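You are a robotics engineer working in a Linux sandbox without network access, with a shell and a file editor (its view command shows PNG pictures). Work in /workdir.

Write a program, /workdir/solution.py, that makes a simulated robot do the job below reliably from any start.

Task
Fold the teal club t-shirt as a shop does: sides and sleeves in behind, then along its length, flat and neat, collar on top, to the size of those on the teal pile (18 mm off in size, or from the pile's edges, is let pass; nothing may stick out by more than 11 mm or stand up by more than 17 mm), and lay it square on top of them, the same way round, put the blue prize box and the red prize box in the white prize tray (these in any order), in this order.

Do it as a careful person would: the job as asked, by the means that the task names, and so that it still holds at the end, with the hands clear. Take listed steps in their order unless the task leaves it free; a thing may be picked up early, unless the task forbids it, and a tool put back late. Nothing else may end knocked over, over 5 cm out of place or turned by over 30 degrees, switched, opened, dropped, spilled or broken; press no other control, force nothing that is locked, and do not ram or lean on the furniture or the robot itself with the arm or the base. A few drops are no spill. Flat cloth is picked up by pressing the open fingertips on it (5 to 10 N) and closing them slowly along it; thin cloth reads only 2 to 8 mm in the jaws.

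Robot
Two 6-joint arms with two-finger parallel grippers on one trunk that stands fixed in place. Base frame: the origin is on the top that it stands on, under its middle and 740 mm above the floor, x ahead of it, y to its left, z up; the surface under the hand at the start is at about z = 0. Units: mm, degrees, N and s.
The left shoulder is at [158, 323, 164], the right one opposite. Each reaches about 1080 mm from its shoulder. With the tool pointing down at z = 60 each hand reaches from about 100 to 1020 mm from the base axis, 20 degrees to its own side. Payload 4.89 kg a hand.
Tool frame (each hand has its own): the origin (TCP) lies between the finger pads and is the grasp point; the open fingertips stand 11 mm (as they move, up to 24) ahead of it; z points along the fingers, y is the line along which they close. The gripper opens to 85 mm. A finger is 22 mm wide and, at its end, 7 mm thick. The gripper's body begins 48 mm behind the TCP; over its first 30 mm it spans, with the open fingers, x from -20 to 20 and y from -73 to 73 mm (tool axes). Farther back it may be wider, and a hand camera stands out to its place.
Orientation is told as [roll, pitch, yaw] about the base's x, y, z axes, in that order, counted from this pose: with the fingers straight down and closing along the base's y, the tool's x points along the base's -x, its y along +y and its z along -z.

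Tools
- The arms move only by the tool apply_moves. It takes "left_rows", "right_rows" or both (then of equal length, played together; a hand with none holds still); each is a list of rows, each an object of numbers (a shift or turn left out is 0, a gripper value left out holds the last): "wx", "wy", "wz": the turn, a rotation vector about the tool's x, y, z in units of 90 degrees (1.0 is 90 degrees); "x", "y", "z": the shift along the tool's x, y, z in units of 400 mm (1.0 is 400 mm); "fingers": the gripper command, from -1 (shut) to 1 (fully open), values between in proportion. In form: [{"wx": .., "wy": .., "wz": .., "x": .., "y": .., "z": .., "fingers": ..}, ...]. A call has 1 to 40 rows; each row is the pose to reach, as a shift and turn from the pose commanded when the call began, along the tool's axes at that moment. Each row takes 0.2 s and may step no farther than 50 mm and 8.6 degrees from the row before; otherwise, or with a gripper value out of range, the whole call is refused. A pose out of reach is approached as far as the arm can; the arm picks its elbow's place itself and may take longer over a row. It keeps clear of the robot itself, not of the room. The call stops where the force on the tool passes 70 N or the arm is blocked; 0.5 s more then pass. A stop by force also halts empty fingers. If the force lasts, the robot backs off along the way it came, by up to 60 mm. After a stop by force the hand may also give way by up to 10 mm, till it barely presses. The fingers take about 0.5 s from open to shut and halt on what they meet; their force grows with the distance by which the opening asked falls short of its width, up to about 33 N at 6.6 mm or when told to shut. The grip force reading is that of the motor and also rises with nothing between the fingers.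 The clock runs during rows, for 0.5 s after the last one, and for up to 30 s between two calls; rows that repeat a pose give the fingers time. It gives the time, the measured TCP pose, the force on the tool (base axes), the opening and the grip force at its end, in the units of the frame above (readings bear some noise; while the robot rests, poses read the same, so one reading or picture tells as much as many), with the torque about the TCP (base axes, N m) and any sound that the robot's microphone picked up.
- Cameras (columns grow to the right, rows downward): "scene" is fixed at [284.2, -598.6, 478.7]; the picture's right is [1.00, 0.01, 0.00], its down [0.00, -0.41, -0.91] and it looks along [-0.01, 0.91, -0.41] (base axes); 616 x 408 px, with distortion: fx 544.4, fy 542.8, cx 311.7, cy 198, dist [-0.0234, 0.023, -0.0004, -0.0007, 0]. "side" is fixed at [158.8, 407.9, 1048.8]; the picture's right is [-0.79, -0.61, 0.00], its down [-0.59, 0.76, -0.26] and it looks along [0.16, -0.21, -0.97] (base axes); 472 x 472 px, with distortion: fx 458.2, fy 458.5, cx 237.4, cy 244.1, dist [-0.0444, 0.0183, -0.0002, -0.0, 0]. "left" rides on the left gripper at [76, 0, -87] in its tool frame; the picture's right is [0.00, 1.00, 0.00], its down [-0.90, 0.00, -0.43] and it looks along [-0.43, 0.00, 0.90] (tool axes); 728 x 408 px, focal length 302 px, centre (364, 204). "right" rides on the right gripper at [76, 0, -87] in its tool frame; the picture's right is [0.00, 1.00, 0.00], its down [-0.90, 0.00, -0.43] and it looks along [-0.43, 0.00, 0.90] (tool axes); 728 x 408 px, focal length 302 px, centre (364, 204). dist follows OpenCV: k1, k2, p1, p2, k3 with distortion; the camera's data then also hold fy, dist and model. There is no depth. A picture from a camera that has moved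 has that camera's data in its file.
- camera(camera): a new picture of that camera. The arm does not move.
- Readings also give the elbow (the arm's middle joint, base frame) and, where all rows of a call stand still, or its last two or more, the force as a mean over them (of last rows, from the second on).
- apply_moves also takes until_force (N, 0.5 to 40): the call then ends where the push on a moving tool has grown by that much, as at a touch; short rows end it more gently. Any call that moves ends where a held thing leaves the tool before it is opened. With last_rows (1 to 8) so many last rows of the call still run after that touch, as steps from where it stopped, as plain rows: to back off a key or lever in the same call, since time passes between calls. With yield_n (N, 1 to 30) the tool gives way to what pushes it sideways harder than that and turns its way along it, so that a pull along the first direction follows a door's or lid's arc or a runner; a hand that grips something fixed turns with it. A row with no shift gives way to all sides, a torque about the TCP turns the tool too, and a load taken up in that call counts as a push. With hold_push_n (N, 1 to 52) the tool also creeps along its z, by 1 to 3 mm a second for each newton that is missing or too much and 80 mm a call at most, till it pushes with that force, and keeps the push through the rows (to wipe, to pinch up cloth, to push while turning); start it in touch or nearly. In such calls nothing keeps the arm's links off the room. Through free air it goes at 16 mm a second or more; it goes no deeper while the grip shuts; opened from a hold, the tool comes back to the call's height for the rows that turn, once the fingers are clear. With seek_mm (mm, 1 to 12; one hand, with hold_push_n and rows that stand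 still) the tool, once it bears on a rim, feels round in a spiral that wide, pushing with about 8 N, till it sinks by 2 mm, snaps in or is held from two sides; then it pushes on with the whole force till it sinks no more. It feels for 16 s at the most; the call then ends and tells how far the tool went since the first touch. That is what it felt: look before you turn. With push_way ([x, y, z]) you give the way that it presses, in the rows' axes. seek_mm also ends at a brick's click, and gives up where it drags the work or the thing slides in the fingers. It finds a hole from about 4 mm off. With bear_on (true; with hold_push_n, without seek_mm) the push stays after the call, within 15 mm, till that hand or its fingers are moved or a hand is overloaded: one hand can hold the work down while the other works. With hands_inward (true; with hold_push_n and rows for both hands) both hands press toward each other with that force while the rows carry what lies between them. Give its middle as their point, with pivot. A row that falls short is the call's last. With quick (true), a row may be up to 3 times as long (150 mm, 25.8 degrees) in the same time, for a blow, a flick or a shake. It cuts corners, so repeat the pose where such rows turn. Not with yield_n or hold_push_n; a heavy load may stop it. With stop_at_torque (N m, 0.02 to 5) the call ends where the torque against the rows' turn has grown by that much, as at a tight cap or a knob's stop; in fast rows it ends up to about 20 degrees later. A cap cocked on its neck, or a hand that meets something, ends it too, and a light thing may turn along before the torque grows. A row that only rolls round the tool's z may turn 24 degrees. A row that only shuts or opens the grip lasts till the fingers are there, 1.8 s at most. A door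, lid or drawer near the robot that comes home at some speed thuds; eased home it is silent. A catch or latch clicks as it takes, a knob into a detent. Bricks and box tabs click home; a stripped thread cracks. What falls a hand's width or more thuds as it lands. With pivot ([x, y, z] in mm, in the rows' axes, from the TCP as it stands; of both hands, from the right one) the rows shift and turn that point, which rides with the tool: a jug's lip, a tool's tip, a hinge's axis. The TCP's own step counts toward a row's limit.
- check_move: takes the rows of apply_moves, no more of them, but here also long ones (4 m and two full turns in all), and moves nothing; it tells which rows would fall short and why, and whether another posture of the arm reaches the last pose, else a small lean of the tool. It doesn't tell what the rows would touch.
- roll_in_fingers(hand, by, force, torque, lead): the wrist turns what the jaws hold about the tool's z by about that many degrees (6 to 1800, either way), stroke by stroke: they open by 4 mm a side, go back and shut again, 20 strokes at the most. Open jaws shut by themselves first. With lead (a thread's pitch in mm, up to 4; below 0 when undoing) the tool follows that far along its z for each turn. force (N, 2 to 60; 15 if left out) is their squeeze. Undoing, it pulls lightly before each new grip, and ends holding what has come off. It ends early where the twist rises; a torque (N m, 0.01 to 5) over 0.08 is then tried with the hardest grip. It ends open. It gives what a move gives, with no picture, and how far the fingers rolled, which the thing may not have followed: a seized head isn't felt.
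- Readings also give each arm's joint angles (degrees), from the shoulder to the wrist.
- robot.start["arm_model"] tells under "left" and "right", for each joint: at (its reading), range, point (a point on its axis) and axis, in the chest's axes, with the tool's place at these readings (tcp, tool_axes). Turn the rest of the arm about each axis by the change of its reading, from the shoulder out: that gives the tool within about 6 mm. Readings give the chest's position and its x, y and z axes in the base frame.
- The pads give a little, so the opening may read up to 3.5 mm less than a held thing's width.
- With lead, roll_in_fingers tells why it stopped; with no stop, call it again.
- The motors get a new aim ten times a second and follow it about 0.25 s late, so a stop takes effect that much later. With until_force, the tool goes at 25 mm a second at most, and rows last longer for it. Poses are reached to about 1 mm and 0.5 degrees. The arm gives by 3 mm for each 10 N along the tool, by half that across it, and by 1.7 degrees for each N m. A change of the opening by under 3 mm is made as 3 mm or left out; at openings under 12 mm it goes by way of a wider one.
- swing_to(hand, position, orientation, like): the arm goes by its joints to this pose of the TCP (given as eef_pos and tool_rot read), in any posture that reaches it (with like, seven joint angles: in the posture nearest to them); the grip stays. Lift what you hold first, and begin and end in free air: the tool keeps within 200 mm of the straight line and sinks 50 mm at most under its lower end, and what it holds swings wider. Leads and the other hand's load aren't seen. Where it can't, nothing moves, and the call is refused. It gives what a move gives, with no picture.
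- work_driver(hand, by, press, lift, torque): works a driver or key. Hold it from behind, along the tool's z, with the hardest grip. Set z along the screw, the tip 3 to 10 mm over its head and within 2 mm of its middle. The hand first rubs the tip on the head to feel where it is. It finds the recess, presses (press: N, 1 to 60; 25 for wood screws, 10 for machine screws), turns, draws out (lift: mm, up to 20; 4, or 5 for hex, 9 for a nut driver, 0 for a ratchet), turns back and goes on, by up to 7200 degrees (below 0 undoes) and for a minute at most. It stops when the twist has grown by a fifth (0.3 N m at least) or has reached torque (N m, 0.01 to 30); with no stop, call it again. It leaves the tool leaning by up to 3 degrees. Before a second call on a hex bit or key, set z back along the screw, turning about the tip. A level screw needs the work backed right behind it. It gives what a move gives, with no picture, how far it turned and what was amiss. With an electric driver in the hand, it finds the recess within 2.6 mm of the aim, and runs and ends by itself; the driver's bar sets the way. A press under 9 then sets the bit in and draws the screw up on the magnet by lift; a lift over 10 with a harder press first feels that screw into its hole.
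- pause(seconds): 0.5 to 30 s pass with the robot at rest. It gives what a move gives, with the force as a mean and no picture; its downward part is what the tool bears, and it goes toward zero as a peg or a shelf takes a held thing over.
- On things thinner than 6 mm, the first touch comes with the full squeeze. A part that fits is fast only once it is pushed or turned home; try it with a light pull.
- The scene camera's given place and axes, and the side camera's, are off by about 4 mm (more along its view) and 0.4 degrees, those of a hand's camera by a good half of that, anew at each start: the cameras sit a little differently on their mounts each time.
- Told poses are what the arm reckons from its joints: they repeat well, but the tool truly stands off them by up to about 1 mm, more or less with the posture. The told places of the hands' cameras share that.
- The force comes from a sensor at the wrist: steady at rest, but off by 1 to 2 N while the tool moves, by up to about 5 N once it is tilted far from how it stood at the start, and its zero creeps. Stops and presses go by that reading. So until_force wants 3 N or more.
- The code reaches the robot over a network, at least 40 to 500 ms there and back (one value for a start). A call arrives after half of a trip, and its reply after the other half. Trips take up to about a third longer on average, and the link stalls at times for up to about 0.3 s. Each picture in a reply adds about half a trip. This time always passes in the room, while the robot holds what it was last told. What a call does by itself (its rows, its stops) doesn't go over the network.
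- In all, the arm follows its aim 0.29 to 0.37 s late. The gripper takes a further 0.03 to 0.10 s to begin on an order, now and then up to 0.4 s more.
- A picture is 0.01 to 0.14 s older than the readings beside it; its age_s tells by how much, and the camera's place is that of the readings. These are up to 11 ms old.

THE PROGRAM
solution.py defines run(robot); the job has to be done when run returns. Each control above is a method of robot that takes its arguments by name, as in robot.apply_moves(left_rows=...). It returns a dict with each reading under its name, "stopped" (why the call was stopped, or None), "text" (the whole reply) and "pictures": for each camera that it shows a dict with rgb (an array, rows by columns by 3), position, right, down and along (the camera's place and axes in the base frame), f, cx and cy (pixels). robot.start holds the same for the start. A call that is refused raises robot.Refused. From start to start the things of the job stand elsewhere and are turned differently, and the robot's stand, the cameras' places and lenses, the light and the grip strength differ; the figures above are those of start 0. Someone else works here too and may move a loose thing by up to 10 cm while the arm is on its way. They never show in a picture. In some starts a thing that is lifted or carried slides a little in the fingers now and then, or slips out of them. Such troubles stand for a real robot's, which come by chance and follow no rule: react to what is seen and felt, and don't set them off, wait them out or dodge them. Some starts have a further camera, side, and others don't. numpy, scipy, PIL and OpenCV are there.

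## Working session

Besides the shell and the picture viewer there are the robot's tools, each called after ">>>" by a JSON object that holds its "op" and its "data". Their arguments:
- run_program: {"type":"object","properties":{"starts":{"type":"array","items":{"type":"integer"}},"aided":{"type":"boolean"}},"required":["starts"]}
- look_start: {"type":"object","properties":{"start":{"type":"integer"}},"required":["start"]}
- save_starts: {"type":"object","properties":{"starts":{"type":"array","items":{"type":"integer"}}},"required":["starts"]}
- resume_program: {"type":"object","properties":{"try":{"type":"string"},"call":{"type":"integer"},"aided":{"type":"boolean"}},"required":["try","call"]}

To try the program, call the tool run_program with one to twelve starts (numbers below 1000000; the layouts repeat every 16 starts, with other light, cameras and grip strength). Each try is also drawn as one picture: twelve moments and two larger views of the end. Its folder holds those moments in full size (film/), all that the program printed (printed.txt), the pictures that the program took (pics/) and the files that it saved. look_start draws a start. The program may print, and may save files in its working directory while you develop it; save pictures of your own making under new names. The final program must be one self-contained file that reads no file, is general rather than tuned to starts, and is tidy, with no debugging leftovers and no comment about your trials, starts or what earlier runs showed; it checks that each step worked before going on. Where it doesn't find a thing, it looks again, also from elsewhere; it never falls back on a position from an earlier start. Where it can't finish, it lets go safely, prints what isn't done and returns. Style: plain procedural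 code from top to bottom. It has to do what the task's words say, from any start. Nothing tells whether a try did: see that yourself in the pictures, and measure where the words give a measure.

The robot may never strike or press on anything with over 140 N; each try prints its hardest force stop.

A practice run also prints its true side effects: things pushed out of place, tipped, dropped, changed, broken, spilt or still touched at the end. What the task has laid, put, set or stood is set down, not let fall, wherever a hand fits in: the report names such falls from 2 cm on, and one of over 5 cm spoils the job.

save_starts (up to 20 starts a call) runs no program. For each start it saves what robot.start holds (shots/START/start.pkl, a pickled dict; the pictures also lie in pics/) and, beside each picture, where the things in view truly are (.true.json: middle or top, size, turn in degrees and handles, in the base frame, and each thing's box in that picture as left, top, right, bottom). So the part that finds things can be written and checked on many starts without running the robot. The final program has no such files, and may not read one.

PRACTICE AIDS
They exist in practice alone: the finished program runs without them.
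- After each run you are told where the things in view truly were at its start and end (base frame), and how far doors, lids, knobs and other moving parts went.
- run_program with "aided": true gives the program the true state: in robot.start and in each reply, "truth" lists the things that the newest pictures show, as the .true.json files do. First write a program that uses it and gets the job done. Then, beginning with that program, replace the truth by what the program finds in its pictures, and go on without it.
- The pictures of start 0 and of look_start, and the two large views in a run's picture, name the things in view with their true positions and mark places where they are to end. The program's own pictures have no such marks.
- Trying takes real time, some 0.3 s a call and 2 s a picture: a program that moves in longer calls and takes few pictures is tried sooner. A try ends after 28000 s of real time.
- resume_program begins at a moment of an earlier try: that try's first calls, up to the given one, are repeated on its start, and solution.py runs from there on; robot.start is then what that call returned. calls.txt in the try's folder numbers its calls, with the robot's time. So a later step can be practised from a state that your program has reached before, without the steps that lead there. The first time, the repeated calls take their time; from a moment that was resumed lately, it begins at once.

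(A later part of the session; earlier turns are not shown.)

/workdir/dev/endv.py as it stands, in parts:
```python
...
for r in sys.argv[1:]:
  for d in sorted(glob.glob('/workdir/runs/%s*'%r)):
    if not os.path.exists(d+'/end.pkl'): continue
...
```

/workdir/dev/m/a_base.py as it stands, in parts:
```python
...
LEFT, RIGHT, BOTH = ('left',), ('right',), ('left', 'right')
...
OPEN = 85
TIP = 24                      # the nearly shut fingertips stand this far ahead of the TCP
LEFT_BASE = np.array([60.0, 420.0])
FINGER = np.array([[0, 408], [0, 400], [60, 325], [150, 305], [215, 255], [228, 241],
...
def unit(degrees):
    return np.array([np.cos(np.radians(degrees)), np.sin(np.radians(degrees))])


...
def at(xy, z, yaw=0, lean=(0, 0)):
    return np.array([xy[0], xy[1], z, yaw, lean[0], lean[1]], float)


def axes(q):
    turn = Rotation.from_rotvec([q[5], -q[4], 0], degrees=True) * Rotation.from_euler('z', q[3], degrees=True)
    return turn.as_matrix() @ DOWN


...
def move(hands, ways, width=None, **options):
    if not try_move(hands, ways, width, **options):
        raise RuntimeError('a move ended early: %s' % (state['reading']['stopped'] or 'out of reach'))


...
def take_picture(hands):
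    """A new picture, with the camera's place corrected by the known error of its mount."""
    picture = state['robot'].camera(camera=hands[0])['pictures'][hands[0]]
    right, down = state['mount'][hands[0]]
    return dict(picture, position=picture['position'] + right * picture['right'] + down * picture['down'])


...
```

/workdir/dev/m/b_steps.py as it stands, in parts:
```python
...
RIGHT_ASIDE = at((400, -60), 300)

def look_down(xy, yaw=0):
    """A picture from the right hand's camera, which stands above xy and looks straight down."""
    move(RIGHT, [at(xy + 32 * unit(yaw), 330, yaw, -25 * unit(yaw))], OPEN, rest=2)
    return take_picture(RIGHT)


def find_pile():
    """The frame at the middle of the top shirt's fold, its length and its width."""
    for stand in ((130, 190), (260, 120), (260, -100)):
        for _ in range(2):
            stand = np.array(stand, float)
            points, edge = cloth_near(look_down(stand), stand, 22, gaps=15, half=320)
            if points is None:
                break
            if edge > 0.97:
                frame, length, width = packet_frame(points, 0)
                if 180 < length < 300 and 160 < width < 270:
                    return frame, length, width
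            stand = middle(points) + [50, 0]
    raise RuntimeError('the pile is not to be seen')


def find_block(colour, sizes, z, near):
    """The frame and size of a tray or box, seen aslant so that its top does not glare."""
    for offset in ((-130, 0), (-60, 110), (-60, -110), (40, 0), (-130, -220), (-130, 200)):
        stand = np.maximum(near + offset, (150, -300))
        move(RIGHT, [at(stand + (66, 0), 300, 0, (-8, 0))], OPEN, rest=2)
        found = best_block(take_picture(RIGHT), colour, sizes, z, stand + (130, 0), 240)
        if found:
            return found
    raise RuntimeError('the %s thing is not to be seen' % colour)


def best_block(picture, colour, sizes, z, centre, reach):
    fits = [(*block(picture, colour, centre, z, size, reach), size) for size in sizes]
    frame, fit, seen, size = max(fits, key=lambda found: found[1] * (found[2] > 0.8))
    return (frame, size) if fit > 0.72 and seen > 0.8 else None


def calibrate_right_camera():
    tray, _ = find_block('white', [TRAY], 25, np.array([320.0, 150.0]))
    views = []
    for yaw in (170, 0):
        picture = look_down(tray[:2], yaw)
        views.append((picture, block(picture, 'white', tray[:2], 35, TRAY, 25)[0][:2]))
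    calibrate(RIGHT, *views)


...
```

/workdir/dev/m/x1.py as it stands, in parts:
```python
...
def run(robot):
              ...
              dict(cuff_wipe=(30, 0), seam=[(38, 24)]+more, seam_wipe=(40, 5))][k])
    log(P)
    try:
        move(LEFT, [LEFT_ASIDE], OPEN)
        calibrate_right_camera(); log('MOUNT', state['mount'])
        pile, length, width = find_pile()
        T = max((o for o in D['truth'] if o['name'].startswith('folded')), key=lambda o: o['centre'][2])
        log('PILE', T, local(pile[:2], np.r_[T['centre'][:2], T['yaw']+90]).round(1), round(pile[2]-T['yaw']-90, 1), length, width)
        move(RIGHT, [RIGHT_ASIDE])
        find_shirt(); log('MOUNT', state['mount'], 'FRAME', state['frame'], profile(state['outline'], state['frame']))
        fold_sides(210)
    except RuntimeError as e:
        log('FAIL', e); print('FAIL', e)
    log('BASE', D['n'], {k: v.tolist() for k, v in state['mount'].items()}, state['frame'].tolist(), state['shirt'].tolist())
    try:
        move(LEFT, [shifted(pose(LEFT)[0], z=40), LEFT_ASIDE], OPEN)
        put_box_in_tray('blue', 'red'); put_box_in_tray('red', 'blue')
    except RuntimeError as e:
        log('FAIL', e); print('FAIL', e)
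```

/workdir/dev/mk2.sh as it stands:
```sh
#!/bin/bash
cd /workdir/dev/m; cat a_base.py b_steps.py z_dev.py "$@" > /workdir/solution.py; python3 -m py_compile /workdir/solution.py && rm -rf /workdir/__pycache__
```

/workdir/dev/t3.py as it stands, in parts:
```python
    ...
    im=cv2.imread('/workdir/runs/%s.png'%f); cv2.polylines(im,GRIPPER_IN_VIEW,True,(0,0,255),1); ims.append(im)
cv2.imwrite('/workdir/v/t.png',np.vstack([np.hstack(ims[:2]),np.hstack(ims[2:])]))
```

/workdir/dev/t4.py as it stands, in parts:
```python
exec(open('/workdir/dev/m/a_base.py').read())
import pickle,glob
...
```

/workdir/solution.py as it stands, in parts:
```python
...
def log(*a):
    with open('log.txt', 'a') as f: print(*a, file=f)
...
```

```bash
cd /workdir/dev; python3 - <<'E'
s=open('m/b_steps.py').read()
s=s.replace('''def look_down(xy, yaw=0):
    """A picture from the right hand's camera, which stands above xy and looks straight down."""
    move(RIGHT, [at(xy + 32 * unit(yaw), 330, yaw, -25 * unit(yaw))], OPEN, rest=2)
    return take_picture(RIGHT)
''','''def look_from(xy, yaw=0, tilt=10):
    """A picture from the right hand's camera standing above xy; at a tilt of 25 it looks straight down."""
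    q = at(xy, 420, yaw, -tilt * unit(yaw))
    q[:3] -= axes(q) @ CAMERA
    move(RIGHT, [q], OPEN, rest=2)
    return take_picture(RIGHT)
''').replace("look_down(stand)","look_from(stand, tilt=25)").replace("look_down(tray[:2], yaw)","look_from(tray[:2], yaw)").replace('''        move(RIGHT, [at(stand + (66, 0), 300, 0, (-8, 0))], OPEN, rest=2)
        found = best_block(take_picture(RIGHT), colour''','''        found = best_block(look_from(stand), colour''')
open('m/b_steps.py','w').write(s)
s=open('m/a_base.py').read()
s=s.replace("LEFT_BASE =","CAMERA = np.array([76.0, 0.0, -87.0])\nLEFT_BASE =",1)
open('m/a_base.py','w').write(s)
s=open('m/x1.py').read()
s=s.replace('''        move(RIGHT, [RIGHT_ASIDE])
''','''    except RuntimeError as e:
        log('FAIL', e); print('FAIL', e)
    try:
        move(RIGHT, [RIGHT_ASIDE])
''')
open('m/x1.py','w').write(s)
E
./mk2.sh x1.py
cat > mock.py <<'E'
# dry run of solution.py against a kinematic stand-in that renders from saved pictures' geometry: catches coding errors only
import sys,os,pickle,numpy as np,cv2,glob
from scipy.spatial.transform import Rotation as R
os.makedirs('/tmp/mock_start%s'%sys.argv[1],exist_ok=True); os.chdir('/tmp/mock_start%s'%sys.argv[1]); open('log.txt','w')
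ns={}; exec(open('/workdir/solution.py').read(),ns)
DOWN=np.diag([-1.,1,-1])
class Robot:
    Refused=KeyError
    def __init__(s):
        s.start=pickle.load(open('/workdir/shots/0/start.pkl','rb')); s.p={h:np.array(s.start[h+'_eef_pos'],float) for h in('left','right')}; s.R={h:DOWN.copy() for h in s.p}; s.w={h:85 for h in s.p}; s.yaw={h:0 for h in s.p}; s.t=0
    def read(s):
        r=dict(stopped=None,text='',clock=s.t)
        for h in s.p:
            e=R.from_matrix(s.R[h]@DOWN).as_euler('xyz',degrees=True); r[h+'_eef_pos']=s.p[h].tolist(); r[h+'_tool_rot']=e.tolist(); r[h+'_width']=s.w[h]; r[h+'_ft_force']=[0,0,0]; r[h+'_gripper_force']=0
            r[h+'_joint angles']=[0]*6+[s.yaw[h]*(1 if h=='left' else -1)]
        return r
    def apply_moves(s,left_rows=None,right_rows=None,**kw):
        for h,rows in(('left',left_rows),('right',right_rows)):
            if not rows: continue
            assert len(rows)<=40; p0,R0=s.p[h].copy(),s.R[h].copy()
            for r in rows:
                p=p0+R0@np.array([r['x'],r['y'],r['z']])*400; M=R0@R.from_rotvec(np.array([r['wx'],r['wy'],r['wz']])*90,degrees=True).as_matrix()
                d=R.from_matrix(M@s.R[h].T); assert np.linalg.norm(p-s.p[h])<=50 and np.degrees(d.magnitude())<=8.6,(h,np.linalg.norm(p-s.p[h]),np.degrees(d.magnitude()))
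                s.yaw[h]+=d.as_rotvec(degrees=True)[2]; s.p[h]=p; s.R[h]=M; s.t+=0.2/(1+bool(left_rows and right_rows))
                if 'fingers' in r: s.w[h]=max((r['fingers']+1)*42.5,(7.2 if left_rows and right_rows else 3.6) if h=='left' or left_rows else 49)
        return s.read()
    def check_move(s,**kw): return dict(text='every row is in reach')
    def camera(s,camera):
        h=camera if camera in s.p else 'right'; M=s.R[h]; pic=dict(position=s.p[h]+M@[76,0,-87],right=M@[0,1,0],down=M@[-.902,0,-.431],along=M@[-.431,0,.902],f=301.5,cx=364,cy=204)
        im=np.zeros((408,728,3),'u1'); im[:]=(190,145,97)
        def poly(P,z,c):
            uv=ns['project'](pic,np.array(P,float),z)
            if np.abs(uv).max()<1e4: cv2.fillPoly(im,[(uv*8).astype('i4')],c,cv2.LINE_AA,3)
        def rect(x,y,a,b,t): return [ns['world'](np.array([x,y,t]),i*a/2,j*b/2) for i,j in((1,1),(1,-1),(-1,-1),(-1,1))]
        half=[(0,180),(296,180),(279,219),(378,280),(452,151),(495,57),(484,0)]
        if s.t<float(os.environ.get('TP',1e9)): poly(np.array(half+[(a,-b) for a,b in half[::-1]])+[189,625],3,(60,110,100))
        else: poly(rect(*eval(os.environ['PK'])),10,(60,110,100))
        poly(rect(84,201,233,206,-3),22,(60,110,100)); poly(rect(310,220,170,110,90),30,(190,175,160)); poly(rect(432,4,53,53,-105),20,(50,70,120)); poly(rect(351,26,53,53,-105),20,(190,50,40))
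        pic['rgb']=im; return dict(pictures={camera:pic},truth=[dict(name='folded',centre=[84,201,31],yaw=-93)])
ns['run'](Robot()); os.system('grep -v "^\\[" log.txt | cut -c1-200 | tail -%s'%(sys.argv[2] if len(sys.argv)>2 else 60))
E
time python3 mock.py 1 75
```

```text
PIC p02_look_from [6] 
PIC p03_look_from [9] 
MOUNT {'left': array([0., 0.]), 'right': array([0., 0.])}
PIC p04_look_from [11] 
PILE {'name': 'folded', 'centre': [84, 201, 31], 'yaw': -93} [-1.165e+02 -1.000e-01] 0.0 233.4958747710855 206.86098445095527
PIC p05_overview [14] 
PIC p06_overview [16] 
PIC p07_find_shirt [19] 
PIC p08_overview [22] 
PIC p09_overview [24] 
MOUNT {'left': array([ 0.07648482, -0.45788609]), 'right': array([0., 0.])} FRAME [ 1.90134685e+02  6.25249627e+02 -4.96691188e-02] 15:180/-181 60:181/-180 120:181/-181 180:181/-181 240:181/-181 300:2
PINCH 22 True
PIC p10_fold_sleeve [30] 
PIC p11_overview [34] 
FRAME [190.1 625.2  -0. ] 15:180/-181 60:181/-180 120:181/-181 180:181/-181 240:181/-181 300:235/-235 360:272/-272 420:199/-211 450:159/-158 a -2..495
PINCH 22 True
PIC p12_fold_side [41] 
PIC p13_overview [45] 
FRAME [190.1 625.2  -0. ] 15:180/-181 60:181/-180 120:181/-181 180:181/-181 240:181/-181 300:235/-235 360:272/-272 420:199/-211 450:159/-158 a -2..495
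PINCH 22 True
PIC p14_fold_sleeve [51] 
PIC p15_overview [55] 
FRAME [190.1 625.2  -0. ] 15:180/-181 60:181/-180 120:181/-181 180:181/-181 240:181/-181 300:235/-235 360:272/-272 420:199/-211 450:159/-158 a -2..495
PINCH 22 True
PIC p16_fold_side [64] 
PIC p17_overview [69] 
FRAME [190.1 625.2  -0. ] 15:180/-181 60:181/-180 120:181/-181 180:181/-181 240:181/-181 300:235/-235 360:272/-272 420:199/-211 450:159/-158 a -2..495
BASE 69 {'left': [0.0764848246651939, -0.45788608638015743], 'right': [0.0, 0.0]} [190.13468468683823, 625.2496267466935, -0.04966911875306084] [448.6342053732732, 624.7101886150425]
PIC p18_look_from [72] 
PIC p19_look_from [74] 
PIC p20_look_from [76] 
PIC p21_look_from [78] 
PIC p22_take_box [80] 
PIC p23_put_box_in_tray [86] 
PIC p24_look_from [91] 
PIC p25_look_from [93] 
PIC p26_look_from [95] 
PIC p27_look_from [97] 
PIC p28_look_from [99] 
PIC p29_look_from [101] 
PIC p30_look_from [103] 
PIC p31_look_from [105] 
PIC p32_take_box [107] 
PIC p33_put_box_in_tray [113] 
PIC p34_look_from [118] 
PIC p35_look_from [120] 
PIC p36_look_from [122] 
PIC p37_look_from [124] 
PIC p38_look_from [126] 
PIC p39_look_from [128] 
PIC p40_look_from [130] 
PIC p41_look_from [132] 
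PIC p42_take_box [134] 
PIC p43_put_box_in_tray [140] 
PIC p44_look_from [145] 
PIC p45_look_from [147] 
PIC p46_look_from [149] 
PIC p47_look_from [151] 
PIC p48_look_from [153] 
PIC p49_look_from [155] 
PIC p50_look_from [157] 
PIC p51_look_from [159] 
PIC p52_take_box [161] 
PIC p53_put_box_in_tray [167] 
PIC p54_look_from [172] 
PIC p55_look_from [174] 
PIC p56_look_from [176] 
PIC p57_look_from [178] 
PIC p58_look_from [180] 
PIC p59_look_from [182] 
PIC p60_look_from [184] 
PIC p61_look_from [186] 
PIC p62_take_box [188] 
PIC p63_put_box_in_tray [194] 
FAIL the blue box could not be put in the tray
FAIL the blue box could not be put in the tray
real	0m19.489s
user	0m19.025s
sys	0m0.498s
```

>>> {"op": "run_program", "data": {"starts": [1,2,4,6,7,10,11,13], "aided": true}}

```text
start 1: the program ran to its end; ended at 181 s after 91 calls; force stops 0; side effects: none; picture: runs/020_start1/film.png
truly, at the start (base frame, mm): teal club t-shirt middle [430.0, 640.0, 2.0], its own corners (two of the hem, then the upper outer ends) [[167.0, 462.0, 2.0], [173.0, 826.0, 3.0], [561.0, 912.0, 3.0], [553.0, 363.0, 3.0]], the middle of its top edge [654.0, 636.0, 2.0], 100% lying open; blue prize box middle [359.0, 18.0, 20.0], turned 87.0 degrees; prize tray top [315.0, 223.0, 4.0], turned -94.0 degrees; red prize box middle [443.0, 13.0, 20.0], turned 87.0 degrees; prize board middle [401.0, 16.0, 4.0], turned 87.0 degrees; white prize tray middle [315.0, 223.0, 18.0], turned -94.0 degrees
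truly, at the end (base frame, mm): teal club t-shirt middle [425.0, 639.0, 6.0], its own corners (two of the hem, then the upper outer ends) [[172.0, 591.0, 7.0], [180.0, 683.0, 6.0], [552.0, 592.0, 8.0], [553.0, 682.0, 18.0]], the middle of its top edge [645.0, 642.0, 2.0], 55% lying open; blue prize box middle [321.0, 259.0, 16.0], turned 176.0 degrees; prize tray top [315.0, 223.0, 4.0], turned -94.0 degrees; red prize box middle [443.0, 13.0, 20.0], turned 87.0 degrees; white prize tray middle [315.0, 223.0, 18.0], turned -94.0 degrees; folded club t-shirt middle [87.0, 190.0, 31.0], turned -87.0 degrees; folded club t-shirt middle [97.0, 196.0, 10.0], turned -90.0 degrees; prize board middle [401.0, 16.0, 4.0], turned 87.0 degrees
FAIL a move ended early: out of reach
FAIL a move ended early: out of reach

start 2: the program ran to its end; ended at 205 s after 104 calls; force stops 0; side effects: none; picture: runs/020_start2/film.png
truly, at the start (base frame, mm): teal club t-shirt middle [473.0, 638.0, 2.0], its own corners (two of the hem, then the upper outer ends) [[214.0, 454.0, 2.0], [212.0, 819.0, 3.0], [598.0, 913.0, 3.0], [601.0, 364.0, 3.0]], the middle of its top edge [697.0, 639.0, 2.0], 100% lying open; blue prize box middle [357.0, 60.0, 20.0], turned -90.0 degrees; prize tray top [315.0, 233.0, 4.0], turned -92.0 degrees; red prize box middle [273.0, 60.0, 20.0], turned -90.0 degrees; prize board middle [315.0, 60.0, 4.0], turned -90.0 degrees; white prize tray middle [315.0, 233.0, 18.0], turned -92.0 degrees; folded club t-shirt middle [80.0, 193.0, 31.0], turned -92.0 degrees; folded club t-shirt middle [89.0, 195.0, 10.0], turned -94.0 degrees
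truly, at the end (base frame, mm): teal club t-shirt middle [467.0, 640.0, 7.0], its own corners (two of the hem, then the upper outer ends) [[223.0, 573.0, 29.0], [221.0, 752.0, 12.0], [586.0, 597.0, 5.0], [595.0, 678.0, 13.0]], the middle of its top edge [689.0, 649.0, 2.0], 58% lying open; blue prize box middle [318.0, 270.0, 16.0], turned -1.0 degrees; prize tray top [315.0, 233.0, 4.0], turned -92.0 degrees; red prize box middle [273.0, 60.0, 20.0], turned -90.0 degrees; white prize tray middle [315.0, 233.0, 18.0], turned -92.0 degrees; folded club t-shirt middle [80.0, 193.0, 31.0], turned -92.0 degrees; folded club t-shirt middle [89.0, 195.0, 10.0], turned -94.0 degrees; prize board middle [315.0, 60.0, 4.0], turned -90.0 degrees
FAIL a move ended early: out of reach
FAIL a move ended early: out of reach

start 4: the program ran to its end; ended at 154 s after 86 calls; force stops 0; side effects: none; picture: runs/020_start4/film.png
truly, at the start (base frame, mm): teal club t-shirt middle [451.0, 640.0, 2.0], its own corners (two of the hem, then the upper outer ends) [[192.0, 456.0, 2.0], [190.0, 821.0, 2.0], [576.0, 915.0, 3.0], [579.0, 366.0, 3.0]], the middle of its top edge [675.0, 641.0, 2.0], 100% lying open; blue prize box middle [348.0, 14.0, 20.0], turned 117.0 degrees; prize tray top [314.0, 237.0, 4.0], turned -90.0 degrees; red prize box middle [423.0, 51.0, 20.0], turned 117.0 degrees; prize board middle [385.0, 32.0, 4.0], turned 117.0 degrees; white prize tray middle [314.0, 237.0, 18.0], turned -90.0 degrees
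truly, at the end (base frame, mm): teal club t-shirt middle [449.0, 635.0, 7.0], its own corners (two of the hem, then the upper outer ends) [[204.0, 537.0, 23.0], [197.0, 699.0, 26.0], [571.0, 594.0, 15.0], [550.0, 683.0, 20.0]], the middle of its top edge [671.0, 638.0, 2.0], 55% lying open; blue prize box middle [313.0, 277.0, 16.0], turned -180.0 degrees; prize tray top [314.0, 237.0, 4.0], turned -90.0 degrees; red prize box middle [423.0, 51.0, 20.0], turned 117.0 degrees; white prize tray middle [314.0, 237.0, 18.0], turned -90.0 degrees; folded club t-shirt middle [89.0, 214.0, 31.0], turned -89.0 degrees; folded club t-shirt middle [98.0, 218.0, 10.0], turned -91.0 degrees; prize board middle [385.0, 32.0, 4.0], turned 117.0 degrees
FAIL a move ended early: out of reach
FAIL a move ended early: out of reach

start 6: the program ran to its end; ended at 215 s after 127 calls; force stops 0; side effects: none; picture: runs/020_start6/film.png
truly, at the start (base frame, mm): teal club t-shirt middle [460.0, 657.0, 2.0], its own corners (two of the hem, then the upper outer ends) [[204.0, 470.0, 2.0], [197.0, 834.0, 3.0], [582.0, 934.0, 3.0], [592.0, 385.0, 3.0]], the middle of its top edge [684.0, 661.0, 2.0], 100% lying open; blue prize box middle [418.0, 44.0, 20.0], turned -91.0 degrees; prize tray top [310.0, 220.0, 4.0], turned -90.0 degrees; red prize box middle [334.0, 45.0, 20.0], turned -91.0 degrees; prize board middle [376.0, 44.0, 4.0], turned -91.0 degrees; white prize tray middle [310.0, 220.0, 18.0], turned -90.0 degrees
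truly, at the end (base frame, mm): teal club t-shirt middle [444.0, 650.0, 8.0], its own corners (two of the hem, then the upper outer ends) [[210.0, 550.0, 22.0], [199.0, 679.0, 22.0], [557.0, 632.0, 17.0], [576.0, 679.0, 23.0]], the middle of its top edge [648.0, 649.0, 2.0], 53% lying open; blue prize box middle [311.0, 261.0, 16.0], turned 0.0 degrees; prize tray top [310.0, 220.0, 4.0], turned -90.0 degrees; red prize box middle [309.0, 178.0, 16.0], turned -93.0 degrees; white prize tray middle [310.0, 220.0, 18.0], turned -90.0 degrees; folded club t-shirt middle [85.0, 202.0, 31.0], turned -90.0 degrees; folded club t-shirt middle [94.0, 205.0, 10.0], turned -93.0 degrees; prize board middle [376.0, 44.0, 4.0], turned -91.0 degrees
FAIL a move ended early: out of reach

start 7: the program ran to its end; ended at 156 s after 83 calls; force stops 0; side effects: none; picture: runs/020_start7/film.png
truly, at the start (base frame, mm): teal club t-shirt middle [403.0, 659.0, 2.0], its own corners (two of the hem, then the upper outer ends) [[139.0, 483.0, 2.0], [148.0, 847.0, 3.0], [537.0, 930.0, 3.0], [523.0, 381.0, 3.0]], the middle of its top edge [627.0, 653.0, 2.0], 100% lying open; blue prize box middle [344.0, 56.0, 20.0], turned -62.0 degrees; prize tray top [260.0, 220.0, 4.0], turned -90.0 degrees; red prize box middle [270.0, 16.0, 20.0], turned -62.0 degrees; prize board middle [307.0, 36.0, 4.0], turned -62.0 degrees; white prize tray middle [260.0, 220.0, 18.0], turned -90.0 degrees
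truly, at the end (base frame, mm): teal club t-shirt middle [398.0, 659.0, 7.0], its own corners (two of the hem, then the upper outer ends) [[155.0, 558.0, 10.0], [152.0, 741.0, 24.0], [514.0, 609.0, 9.0], [505.0, 704.0, 21.0]], the middle of its top edge [619.0, 653.0, 2.0], 58% lying open; blue prize box middle [259.0, 259.0, 16.0], turned 0.0 degrees; prize tray top [260.0, 220.0, 4.0], turned -90.0 degrees; red prize box middle [270.0, 16.0, 20.0], turned -62.0 degrees; white prize tray middle [260.0, 220.0, 18.0], turned -90.0 degrees; prize board middle [307.0, 36.0, 4.0], turned -62.0 degrees; folded club t-shirt middle [42.0, 183.0, 10.0], turned -90.0 degrees; folded club t-shirt middle [32.0, 177.0, 31.0], turned -87.0 degrees
FAIL a move ended early: out of reach
FAIL a move ended early: out of reach

start 10: the program ran to its end; ended at 196 s after 86 calls; force stops 0; side effects: none; picture: runs/020_start10/film.png
truly, at the start (base frame, mm): teal club t-shirt middle [459.0, 654.0, 2.0], its own corners (two of the hem, then the upper outer ends) [[196.0, 476.0, 2.0], [203.0, 841.0, 3.0], [591.0, 926.0, 3.0], [581.0, 377.0, 3.0]], the middle of its top edge [683.0, 650.0, 2.0], 100% lying open; blue prize box middle [354.0, 38.0, 20.0], turned 52.0 degrees; prize tray top [305.0, 227.0, 4.0], turned -90.0 degrees; red prize box middle [420.0, -14.0, 20.0], turned 52.0 degrees; white prize tray middle [305.0, 227.0, 18.0], turned -90.0 degrees; folded club t-shirt middle [82.0, 217.0, 31.0], turned -85.0 degrees
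truly, at the end (base frame, mm): teal club t-shirt middle [456.0, 652.0, 6.0], its own corners (two of the hem, then the upper outer ends) [[205.0, 562.0, 16.0], [205.0, 716.0, 24.0], [578.0, 603.0, 9.0], [580.0, 694.0, 13.0]], the middle of its top edge [678.0, 653.0, 2.0], 56% lying open; blue prize box middle [305.0, 265.0, 16.0], turned 179.0 degrees; prize tray top [305.0, 227.0, 4.0], turned -90.0 degrees; red prize box middle [420.0, -14.0, 20.0], turned 52.0 degrees; white prize tray middle [305.0, 227.0, 18.0], turned -90.0 degrees; folded club t-shirt middle [82.0, 217.0, 31.0], turned -85.0 degrees; folded club t-shirt middle [94.0, 226.0, 10.0], turned -87.0 degrees; prize board middle [387.0, 12.0, 4.0], turned 52.0 degrees
FAIL a move ended early: out of reach
FAIL a move ended early: out of reach

start 11: the program ran to its end; ended at 260 s after 141 calls; force stops 0; side effects: none; picture: runs/020_start11/film.png
truly, at the start (base frame, mm): teal club t-shirt middle [447.0, 657.0, 2.0], its own corners (two of the hem, then the upper outer ends) [[180.0, 485.0, 2.0], [195.0, 850.0, 3.0], [585.0, 926.0, 3.0], [562.0, 377.0, 3.0]], the middle of its top edge [671.0, 647.0, 2.0], 100% lying open; blue prize box middle [371.0, -27.0, 20.0], turned 170.0 degrees; prize tray top [310.0, 220.0, 4.0], turned -90.0 degrees; red prize box middle [386.0, 56.0, 20.0], turned 170.0 degrees; prize board middle [378.0, 15.0, 4.0], turned 170.0 degrees; white prize tray middle [310.0, 220.0, 18.0], turned -90.0 degrees; folded club t-shirt middle [85.0, 198.0, 31.0], turned -86.0 degrees; folded club t-shirt middle [96.0, 206.0, 10.0], turned -88.0 degrees
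truly, at the end (base frame, mm): teal club t-shirt middle [442.0, 656.0, 7.0], its own corners (two of the hem, then the upper outer ends) [[186.0, 573.0, 25.0], [196.0, 752.0, 18.0], [557.0, 604.0, 8.0], [569.0, 685.0, 22.0]], the middle of its top edge [664.0, 647.0, 2.0], 58% lying open; blue prize box middle [312.0, 257.0, 16.0], turned 179.0 degrees; prize tray top [310.0, 220.0, 4.0], turned -90.0 degrees; red prize box middle [386.0, 56.0, 20.0], turned 170.0 degrees; white prize tray middle [310.0, 220.0, 18.0], turned -90.0 degrees; folded club t-shirt middle [85.0, 198.0, 31.0], turned -86.0 degrees; folded club t-shirt middle [96.0, 206.0, 10.0], turned -88.0 degrees; prize board middle [378.0, 15.0, 4.0], turned 170.0 degrees
FAIL a move ended early: out of reach
FAIL a move ended early: out of reach

start 13: the program ran to its end; ended at 202 s after 114 calls; force stops 0; side effects: none; picture: runs/020_start13/film.png
truly, at the start (base frame, mm): teal club t-shirt middle [449.0, 625.0, 2.0], its own corners (two of the hem, then the upper outer ends) [[189.0, 443.0, 2.0], [189.0, 807.0, 3.0], [576.0, 900.0, 3.0], [576.0, 350.0, 3.0]], the middle of its top edge [673.0, 625.0, 2.0], 100% lying open; blue prize box middle [406.0, 3.0, 20.0], turned -120.0 degrees; prize tray top [310.0, 220.0, 4.0], turned -90.0 degrees; red prize box middle [333.0, 45.0, 20.0], turned -120.0 degrees; prize board middle [370.0, 24.0, 4.0], turned -120.0 degrees; white prize tray middle [310.0, 220.0, 18.0], turned -90.0 degrees
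truly, at the end (base frame, mm): teal club t-shirt middle [437.0, 625.0, 7.0], its own corners (two of the hem, then the upper outer ends) [[210.0, 509.0, 14.0], [186.0, 703.0, 21.0], [549.0, 592.0, 8.0], [574.0, 657.0, 19.0]], the middle of its top edge [648.0, 644.0, 2.0], 56% lying open; blue prize box middle [311.0, 256.0, 16.0], turned -1.0 degrees; prize tray top [310.0, 220.0, 4.0], turned -90.0 degrees; red prize box middle [308.0, 173.0, 16.0], turned -93.0 degrees; white prize tray middle [310.0, 220.0, 18.0], turned -90.0 degrees; folded club t-shirt middle [86.0, 206.0, 31.0], turned -92.0 degrees; folded club t-shirt middle [95.0, 208.0, 10.0], turned -94.0 degrees; prize board middle [370.0, 24.0, 4.0], turned -120.0 degrees
FAIL a move ended early: out of reach
```

```bash
cd /workdir/dev; cat > ov.py <<'E'
#!/usr/bin/env python3
# ov.py runglob scale cols indices... : contrast-stretched overview pictures (index into the start's *_top list), 
import sys,cv2,numpy as np,glob
ds=sorted(glob.glob('/workdir/runs/%s*'%sys.argv[1]),key=lambda s:(s.split('_start')[0],int(s.split('start')[1]))); sc=float(sys.argv[2]); cols=int(sys.argv[3]); ims=[]
import os
x0,x1,y0,y1=eval(os.environ.get('W','50,650,160,490'))
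for n in sys.argv[4:]:
    for d in ds:
        fs=sorted(glob.glob(d+'/p*_top.png')); 
        try: f=fs[int(n)]; im=cv2.imread(f)
        except IndexError: f='-'; im=np.full((660,640,3),100,'u1')
        im=im[x0:x1,y0:y1]; g=im[...,1].astype('f4'); t=im[...,1]>im[...,2]; m=np.median(g[t]) if t.any() else 100
        g=np.clip((g/m-1)*300+140,0,255).astype('u1'); g=cv2.resize(g,None,fx=sc,fy=sc,interpolation=cv2.INTER_CUBIC if sc>1 else cv2.INTER_AREA)
        cv2.putText(g,d.split('/')[-1]+' '+f[-11:-8],(4,16),0,0.5,0,1); ims.append(g)
while len(ims)%cols: ims.append(ims[0]*0)
cv2.imwrite('/workdir/v/t.png',np.vstack([np.hstack(ims[i:i+cols]) for i in range(0,len(ims),cols)]))
E
python3 ov.py 020 1.05 4 -1; for k in 1 2 4 6 7 10 11 13; do echo == $k; grep -h -B1 -E "^(PINCH|FAIL)" ../runs/020_start$k/log.txt | grep -v '^--' | sed -E 's/ F=.*(w=[0-9.]+ g=[0-9.]+)/ \1/' | cut -c1-230 | paste - - | cut -c1-260; grep FRAME ../runs/020_start$k/log.txt | tail -1; done
```

```text
== 1
[4] t=8.0 real=11 r q=[254.4, 190.3, 321.0, 81.7, -0.6, -0.8] w=85.3 g=0.1 right hand out of reach, approached as far as the arm can: row 11 (row 11: the arm would meet the other arm; short by 4.0 mm and 7.0 degrees)	FAIL a move ended early: out of reach
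[21] t=42.5 real=239 l q=[523.6, 889.6, 25.9, 31.0, 0.0, 0.1] w=4.3 g=8.1 	PINCH 22 True
[32] t=67.3 real=615 l q=[218.4, 741.6, 28.8, -0.3, -0.5, 0.3] w=4.3 g=8.7 	PINCH 22 True
[42] t=94.4 real=840 l q=[516.3, 393.9, 26.1, -32.4, 0.7, 0.0] w=4.3 g=8.4 	PINCH 22 True
[57] t=124.7 real=1095 l q=[228.9, 535.8, 29.0, 182.1, -22.1, 0.7] w=4.1 g=7.1 	PINCH 22 True
[91] t=180.6 real=1336 r q=[247.0, 217.5, 321.3, 0.1, -9.9, 0.1] w=84.8 g=0.0 right hand out of reach, approached as far as the arm can: row 1 (row 1: the arm would meet the other arm; short by 45.0 mm and 0.0 degrees)	FAIL a move ended early: out of reach
FRAME [166.1 651.3  -1.3] 15:70/-113 60:73/-110 120:85/-112 180:94/-114 240:98/-115 300:102/-111 360:105/-112 420:107/-111 450:106/-111 a 1..492
== 2
[4] t=7.7 real=9 r q=[252.9, 191.0, 320.8, 74.8, -1.3, -0.8] w=85.1 g=0.0 right hand out of reach, approached as far as the arm can: row 10 (row 10: the arm would meet the other arm; short by 3.0 mm and 6.0 degrees)	FAIL a move ended early: out of reach
[21] t=38.8 real=129 l q=[563.6, 884.6, 26.7, 32.3, 0.5, 0.8] w=3.1 g=32.5 	PINCH 24 True
[34] t=63.9 real=537 l q=[291.6, 760.3, 98.9, -34.8, -0.1, 0.3] w=24.1 g=0.1 	PINCH 24 False
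[43] t=83.8 real=694 l q=[286.8, 758.4, 99.5, -30.0, 0.2, 0.2] w=29.7 g=0.1 	PINCH 29 False
[50] t=95.8 real=754 l q=[285.4, 757.2, 27.6, -27.9, -0.3, 0.3] w=3.1 g=26.3 	PINCH 36 True
[60] t=118.5 real=949 l q=[573.0, 406.2, 26.6, -29.7, 0.4, -0.1] w=4.8 g=4.0 	PINCH 24 True
[74] t=149.7 real=1309 l q=[298.1, 505.4, 27.8, 215.5, -11.7, -0.1] w=3.1 g=3.8 	PINCH 24 True
[104] t=205.3 real=1517 r q=[247.7, 216.8, 321.6, 0.1, -9.9, -0.0] w=85.1 g=0.0 right hand out of reach, approached as far as the arm can: row 2 (row 2: the arm would meet the other arm; short by 16.0 mm and 0.0 degrees)	FAIL a move ended early: out of reach
FRAME [215.9 638.    1.5] 15:112/-113 60:102/-112 120:106/-107 180:107/-112 240:105/-112 300:103/-109 360:101/-109 420:98/-108 450:97/-106 a 0..484
== 4
[4] t=7.9 real=11 r q=[251.2, 191.7, 320.9, 71.8, -1.5, -0.9] w=85.1 g=0.0 right hand out of reach, approached as far as the arm can: row 10 (row 10: the arm would meet the other arm; short by 5.0 mm and 9.0 degrees)	FAIL a move ended early: out of reach
[21] t=37.8 real=139 l q=[545.0, 881.1, 26.4, 32.6, -0.0, -0.1] w=3.2 g=38.7 	PINCH 29 True
[32] t=60.9 real=513 l q=[276.7, 774.7, 26.3, -22.6, -0.3, 0.1] w=3.9 g=13.9 	PINCH 29 True
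[42] t=79.0 real=687 l q=[553.2, 411.4, 26.3, -29.5, -0.2, -0.2] w=3.2 g=38.4 	PINCH 29 True
[56] t=102.4 real=838 l q=[285.2, 488.1, 27.9, 203.4, -11.9, -0.2] w=3.7 g=38.9 	PINCH 29 True
[86] t=153.7 real=995 r q=[245.1, 215.4, 320.7, -0.1, -10.2, -0.1] w=85.1 g=0.1 right hand out of reach, approached as far as the arm can: row 2 (row 2: the arm would meet the other arm; short by 23.0 mm and 0.0 degrees)	FAIL a move ended early: out of reach
FRAME [196.9 637.1   0.7] 15:87/-104 60:93/-101 120:98/-109 180:102/-116 240:102/-115 300:100/-111 360:97/-109 420:94/-104 450:90/-101 a -2..485
== 6
[4] t=7.7 real=11 r q=[250.8, 188.1, 321.2, 80.5, -0.9, -1.0] w=85.3 g=0.2 right hand out of reach, approached as far as the arm can: row 11 (row 11: the arm would meet the other arm; short by 4.0 mm and 8.0 degrees)	FAIL a move ended early: out of reach
[21] t=40.0 real=238 l q=[548.8, 898.3, 25.6, 33.1, 0.1, 0.1] w=4.0 g=13.0 	PINCH 29 True
[32] t=58.6 real=529 l q=[254.9, 788.5, 25.8, -31.6, 0.3, 0.1] w=3.6 g=38.0 	PINCH 29 True
[42] t=75.3 real=748 l q=[559.5, 423.8, 25.5, -26.0, 0.3, -0.1] w=3.6 g=37.6 	PINCH 29 True
[58] t=106.8 real=1034 l q=[247.0, 501.3, 98.3, 204.1, -12.2, -0.7] w=28.8 g=0.2 	PINCH 29 False
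[69] t=126.8 real=1077 l q=[253.0, 504.4, 26.8, 200.2, -11.9, -0.8] w=3.6 g=29.9 	PINCH 36 True
FRAME [204.2 633.2   6.6] 15:102/-101 60:101/-103 120:105/-114 180:103/-120 240:97/-120 300:91/-117 360:85/-117 420:73/-105 450:64/-73 a -6..465
== 7
[4] t=7.4 real=9 r q=[230.2, 183.0, 321.5, 68.8, -2.1, -0.7] w=85.2 g=0.1 right hand out of reach, approached as far as the arm can: row 9 (row 9: the arm would meet the other arm; short by 2.0 mm and 4.0 degrees)	FAIL a move ended early: out of reach
[21] t=38.4 real=148 l q=[525.3, 911.4, 26.5, 30.4, 0.1, 0.5] w=4.1 g=19.4 	PINCH 29 True
[32] t=59.0 real=478 l q=[251.1, 782.5, 26.0, -30.3, -0.1, 0.1] w=4.1 g=11.8 	PINCH 29 True
[42] t=78.3 real=719 l q=[513.4, 411.8, 26.4, -32.8, 0.1, -0.3] w=4.1 g=20.0 	PINCH 29 True
[56] t=109.4 real=996 l q=[251.0, 556.0, 26.9, 213.2, -12.0, 0.3] w=2.9 g=5.0 	PINCH 29 True
[83] t=156.3 real=1097 r q=[259.2, 259.2, 55.2, 89.6, -0.2, 0.1] w=64.1 g=0.1 right hand out of reach, approached as far as the arm can: row 3 (row 3: the arm would meet the other arm; short by 13.0 mm and 0.0 degrees)	FAIL a move ended early: out of reach
FRAME [144.7 675.2  -2.4] 15:94/-127 60:94/-136 120:101/-112 180:103/-111 240:105/-113 300:105/-110 360:106/-109 420:104/-105 450:103/-103 a -0..488
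== 10
[4] t=11.1 real=15 r q=[248.5, 189.5, 321.6, 75.4, -1.4, -0.6] w=85.1 g=0.1 right hand out of reach, approached as far as the arm can: row 10 (row 10: the arm would meet the other arm; short by 3.0 mm and 6.0 degrees)	FAIL a move ended early: out of reach
[21] t=50.9 real=254 l q=[556.2, 900.2, 26.3, 31.0, 0.2, 0.1] w=4.1 g=14.4 	PINCH 29 True
[32] t=78.8 real=587 l q=[276.3, 783.5, 26.1, -34.0, -0.2, 0.1] w=3.7 g=40.5 	PINCH 29 True
[42] t=99.5 real=820 l q=[550.6, 415.7, 26.3, -31.5, 0.1, -0.2] w=3.3 g=41.0 	PINCH 29 True
[56] t=132.4 real=1041 l q=[288.5, 506.1, 27.3, 200.4, -11.6, 0.3] w=3.3 g=15.3 	PINCH 29 True
[86] t=196.0 real=1212 r q=[239.7, 211.6, 321.2, -0.2, -9.9, -0.2] w=85.1 g=0.0 right hand out of reach, approached as far as the arm can: row 2 (row 2: the arm would meet the other arm; short by 18.0 mm and 0.0 degrees)	FAIL a move ended early: out of reach
FRAME [198.6 661.9  -0.7] 15:96/-112 60:97/-111 120:101/-114 180:100/-116 240:99/-116 300:99/-112 360:99/-111 420:96/-109 450:94/-108 a -1..490
== 11
[4] t=8.2 real=12 r q=[251.2, 188.9, 321.3, 78.3, -0.8, -0.9] w=85.2 g=0.1 right hand out of reach, approached as far as the arm can: row 11 (row 11: the arm would meet the other arm; short by 5.0 mm and 11.0 degrees)	FAIL a move ended early: out of reach
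[23] t=40.5 real=174 l q=[547.4, 899.4, 97.2, 29.8, 0.3, 0.2] w=20.0 g=0.1 	PINCH 20 False
[29] t=55.7 real=378 l q=[550.2, 897.1, 26.5, 29.5, 0.0, 0.6] w=4.4 g=11.7 	PINCH 29 True
[42] t=82.6 real=727 l q=[273.7, 798.4, 98.1, -31.7, -0.0, 0.4] w=19.6 g=0.0 	PINCH 20 False
[49] t=93.6 real=793 l q=[271.1, 791.8, 26.3, -34.4, 0.0, 0.4] w=3.6 g=34.2 	PINCH 29 True
[61] t=114.2 real=954 l q=[534.8, 416.8, 97.2, -31.8, 0.3, -0.2] w=19.6 g=0.1 	PINCH 20 False
[67] t=129.4 real=1039 l q=[537.7, 421.6, 26.5, -31.2, 0.4, -0.3] w=4.0 g=11.7 	PINCH 29 True
[83] t=159.9 real=1331 l q=[283.2, 512.7, 99.5, 198.2, -12.0, 0.5] w=20.4 g=0.1 	PINCH 20 False
[96] t=183.7 real=1469 l q=[285.0, 517.4, 99.4, 197.4, -12.2, 0.3] w=29.1 g=0.1 	PINCH 29 False
[107] t=207.3 real=1604 l q=[285.0, 522.1, 27.5, 200.0, -11.9, 0.5] w=3.6 g=6.6 	PINCH 36 True
[141] t=260.0 real=1771 r q=[243.1, 213.2, 321.2, 0.0, -9.9, -0.1] w=84.8 g=0.0 right hand out of reach, approached as far as the arm can: row 1 (row 1: the arm would meet the other arm; short by 45.0 mm and 0.0 degrees)	FAIL a move ended early: out of reach
FRAME [189.4 666.2  -2. ] 15:104/-117 60:107/-111 120:109/-109 180:110/-109 240:109/-106 300:108/-104 360:108/-105 420:105/-102 450:104/-101 a -4..486
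== 13
[4] t=8.5 real=12 r q=[249.6, 187.4, 320.6, 83.1, -0.2, -1.0] w=85.2 g=0.1 right hand out of reach, approached as far as the arm can: row 11 (row 11: the arm would meet the other arm; short by 3.0 mm and 6.0 degrees)	FAIL a move ended early: out of reach
[21] t=43.2 real=202 l q=[544.1, 865.0, 26.1, 32.3, 0.6, 0.0] w=4.4 g=12.2 	PINCH 29 True
[32] t=64.0 real=500 l q=[281.1, 757.7, 25.9, -19.8, -0.2, -0.0] w=3.2 g=33.9 	PINCH 38 True
[42] t=82.6 real=661 l q=[548.7, 391.4, 26.0, -28.5, 0.2, -0.2] w=3.2 g=33.9 	PINCH 29 True
[56] t=108.0 real=841 l q=[268.6, 493.6, 25.9, 214.5, -11.9, -0.9] w=3.6 g=33.4 	PINCH 38 True
FRAME [194.6 608.2   6.7] 15:91/-113 60:86/-112 120:95/-115 180:99/-119 240:101/-119 300:99/-120 360:96/-124 420:88/-126 450:84/-99 a -3..472
```

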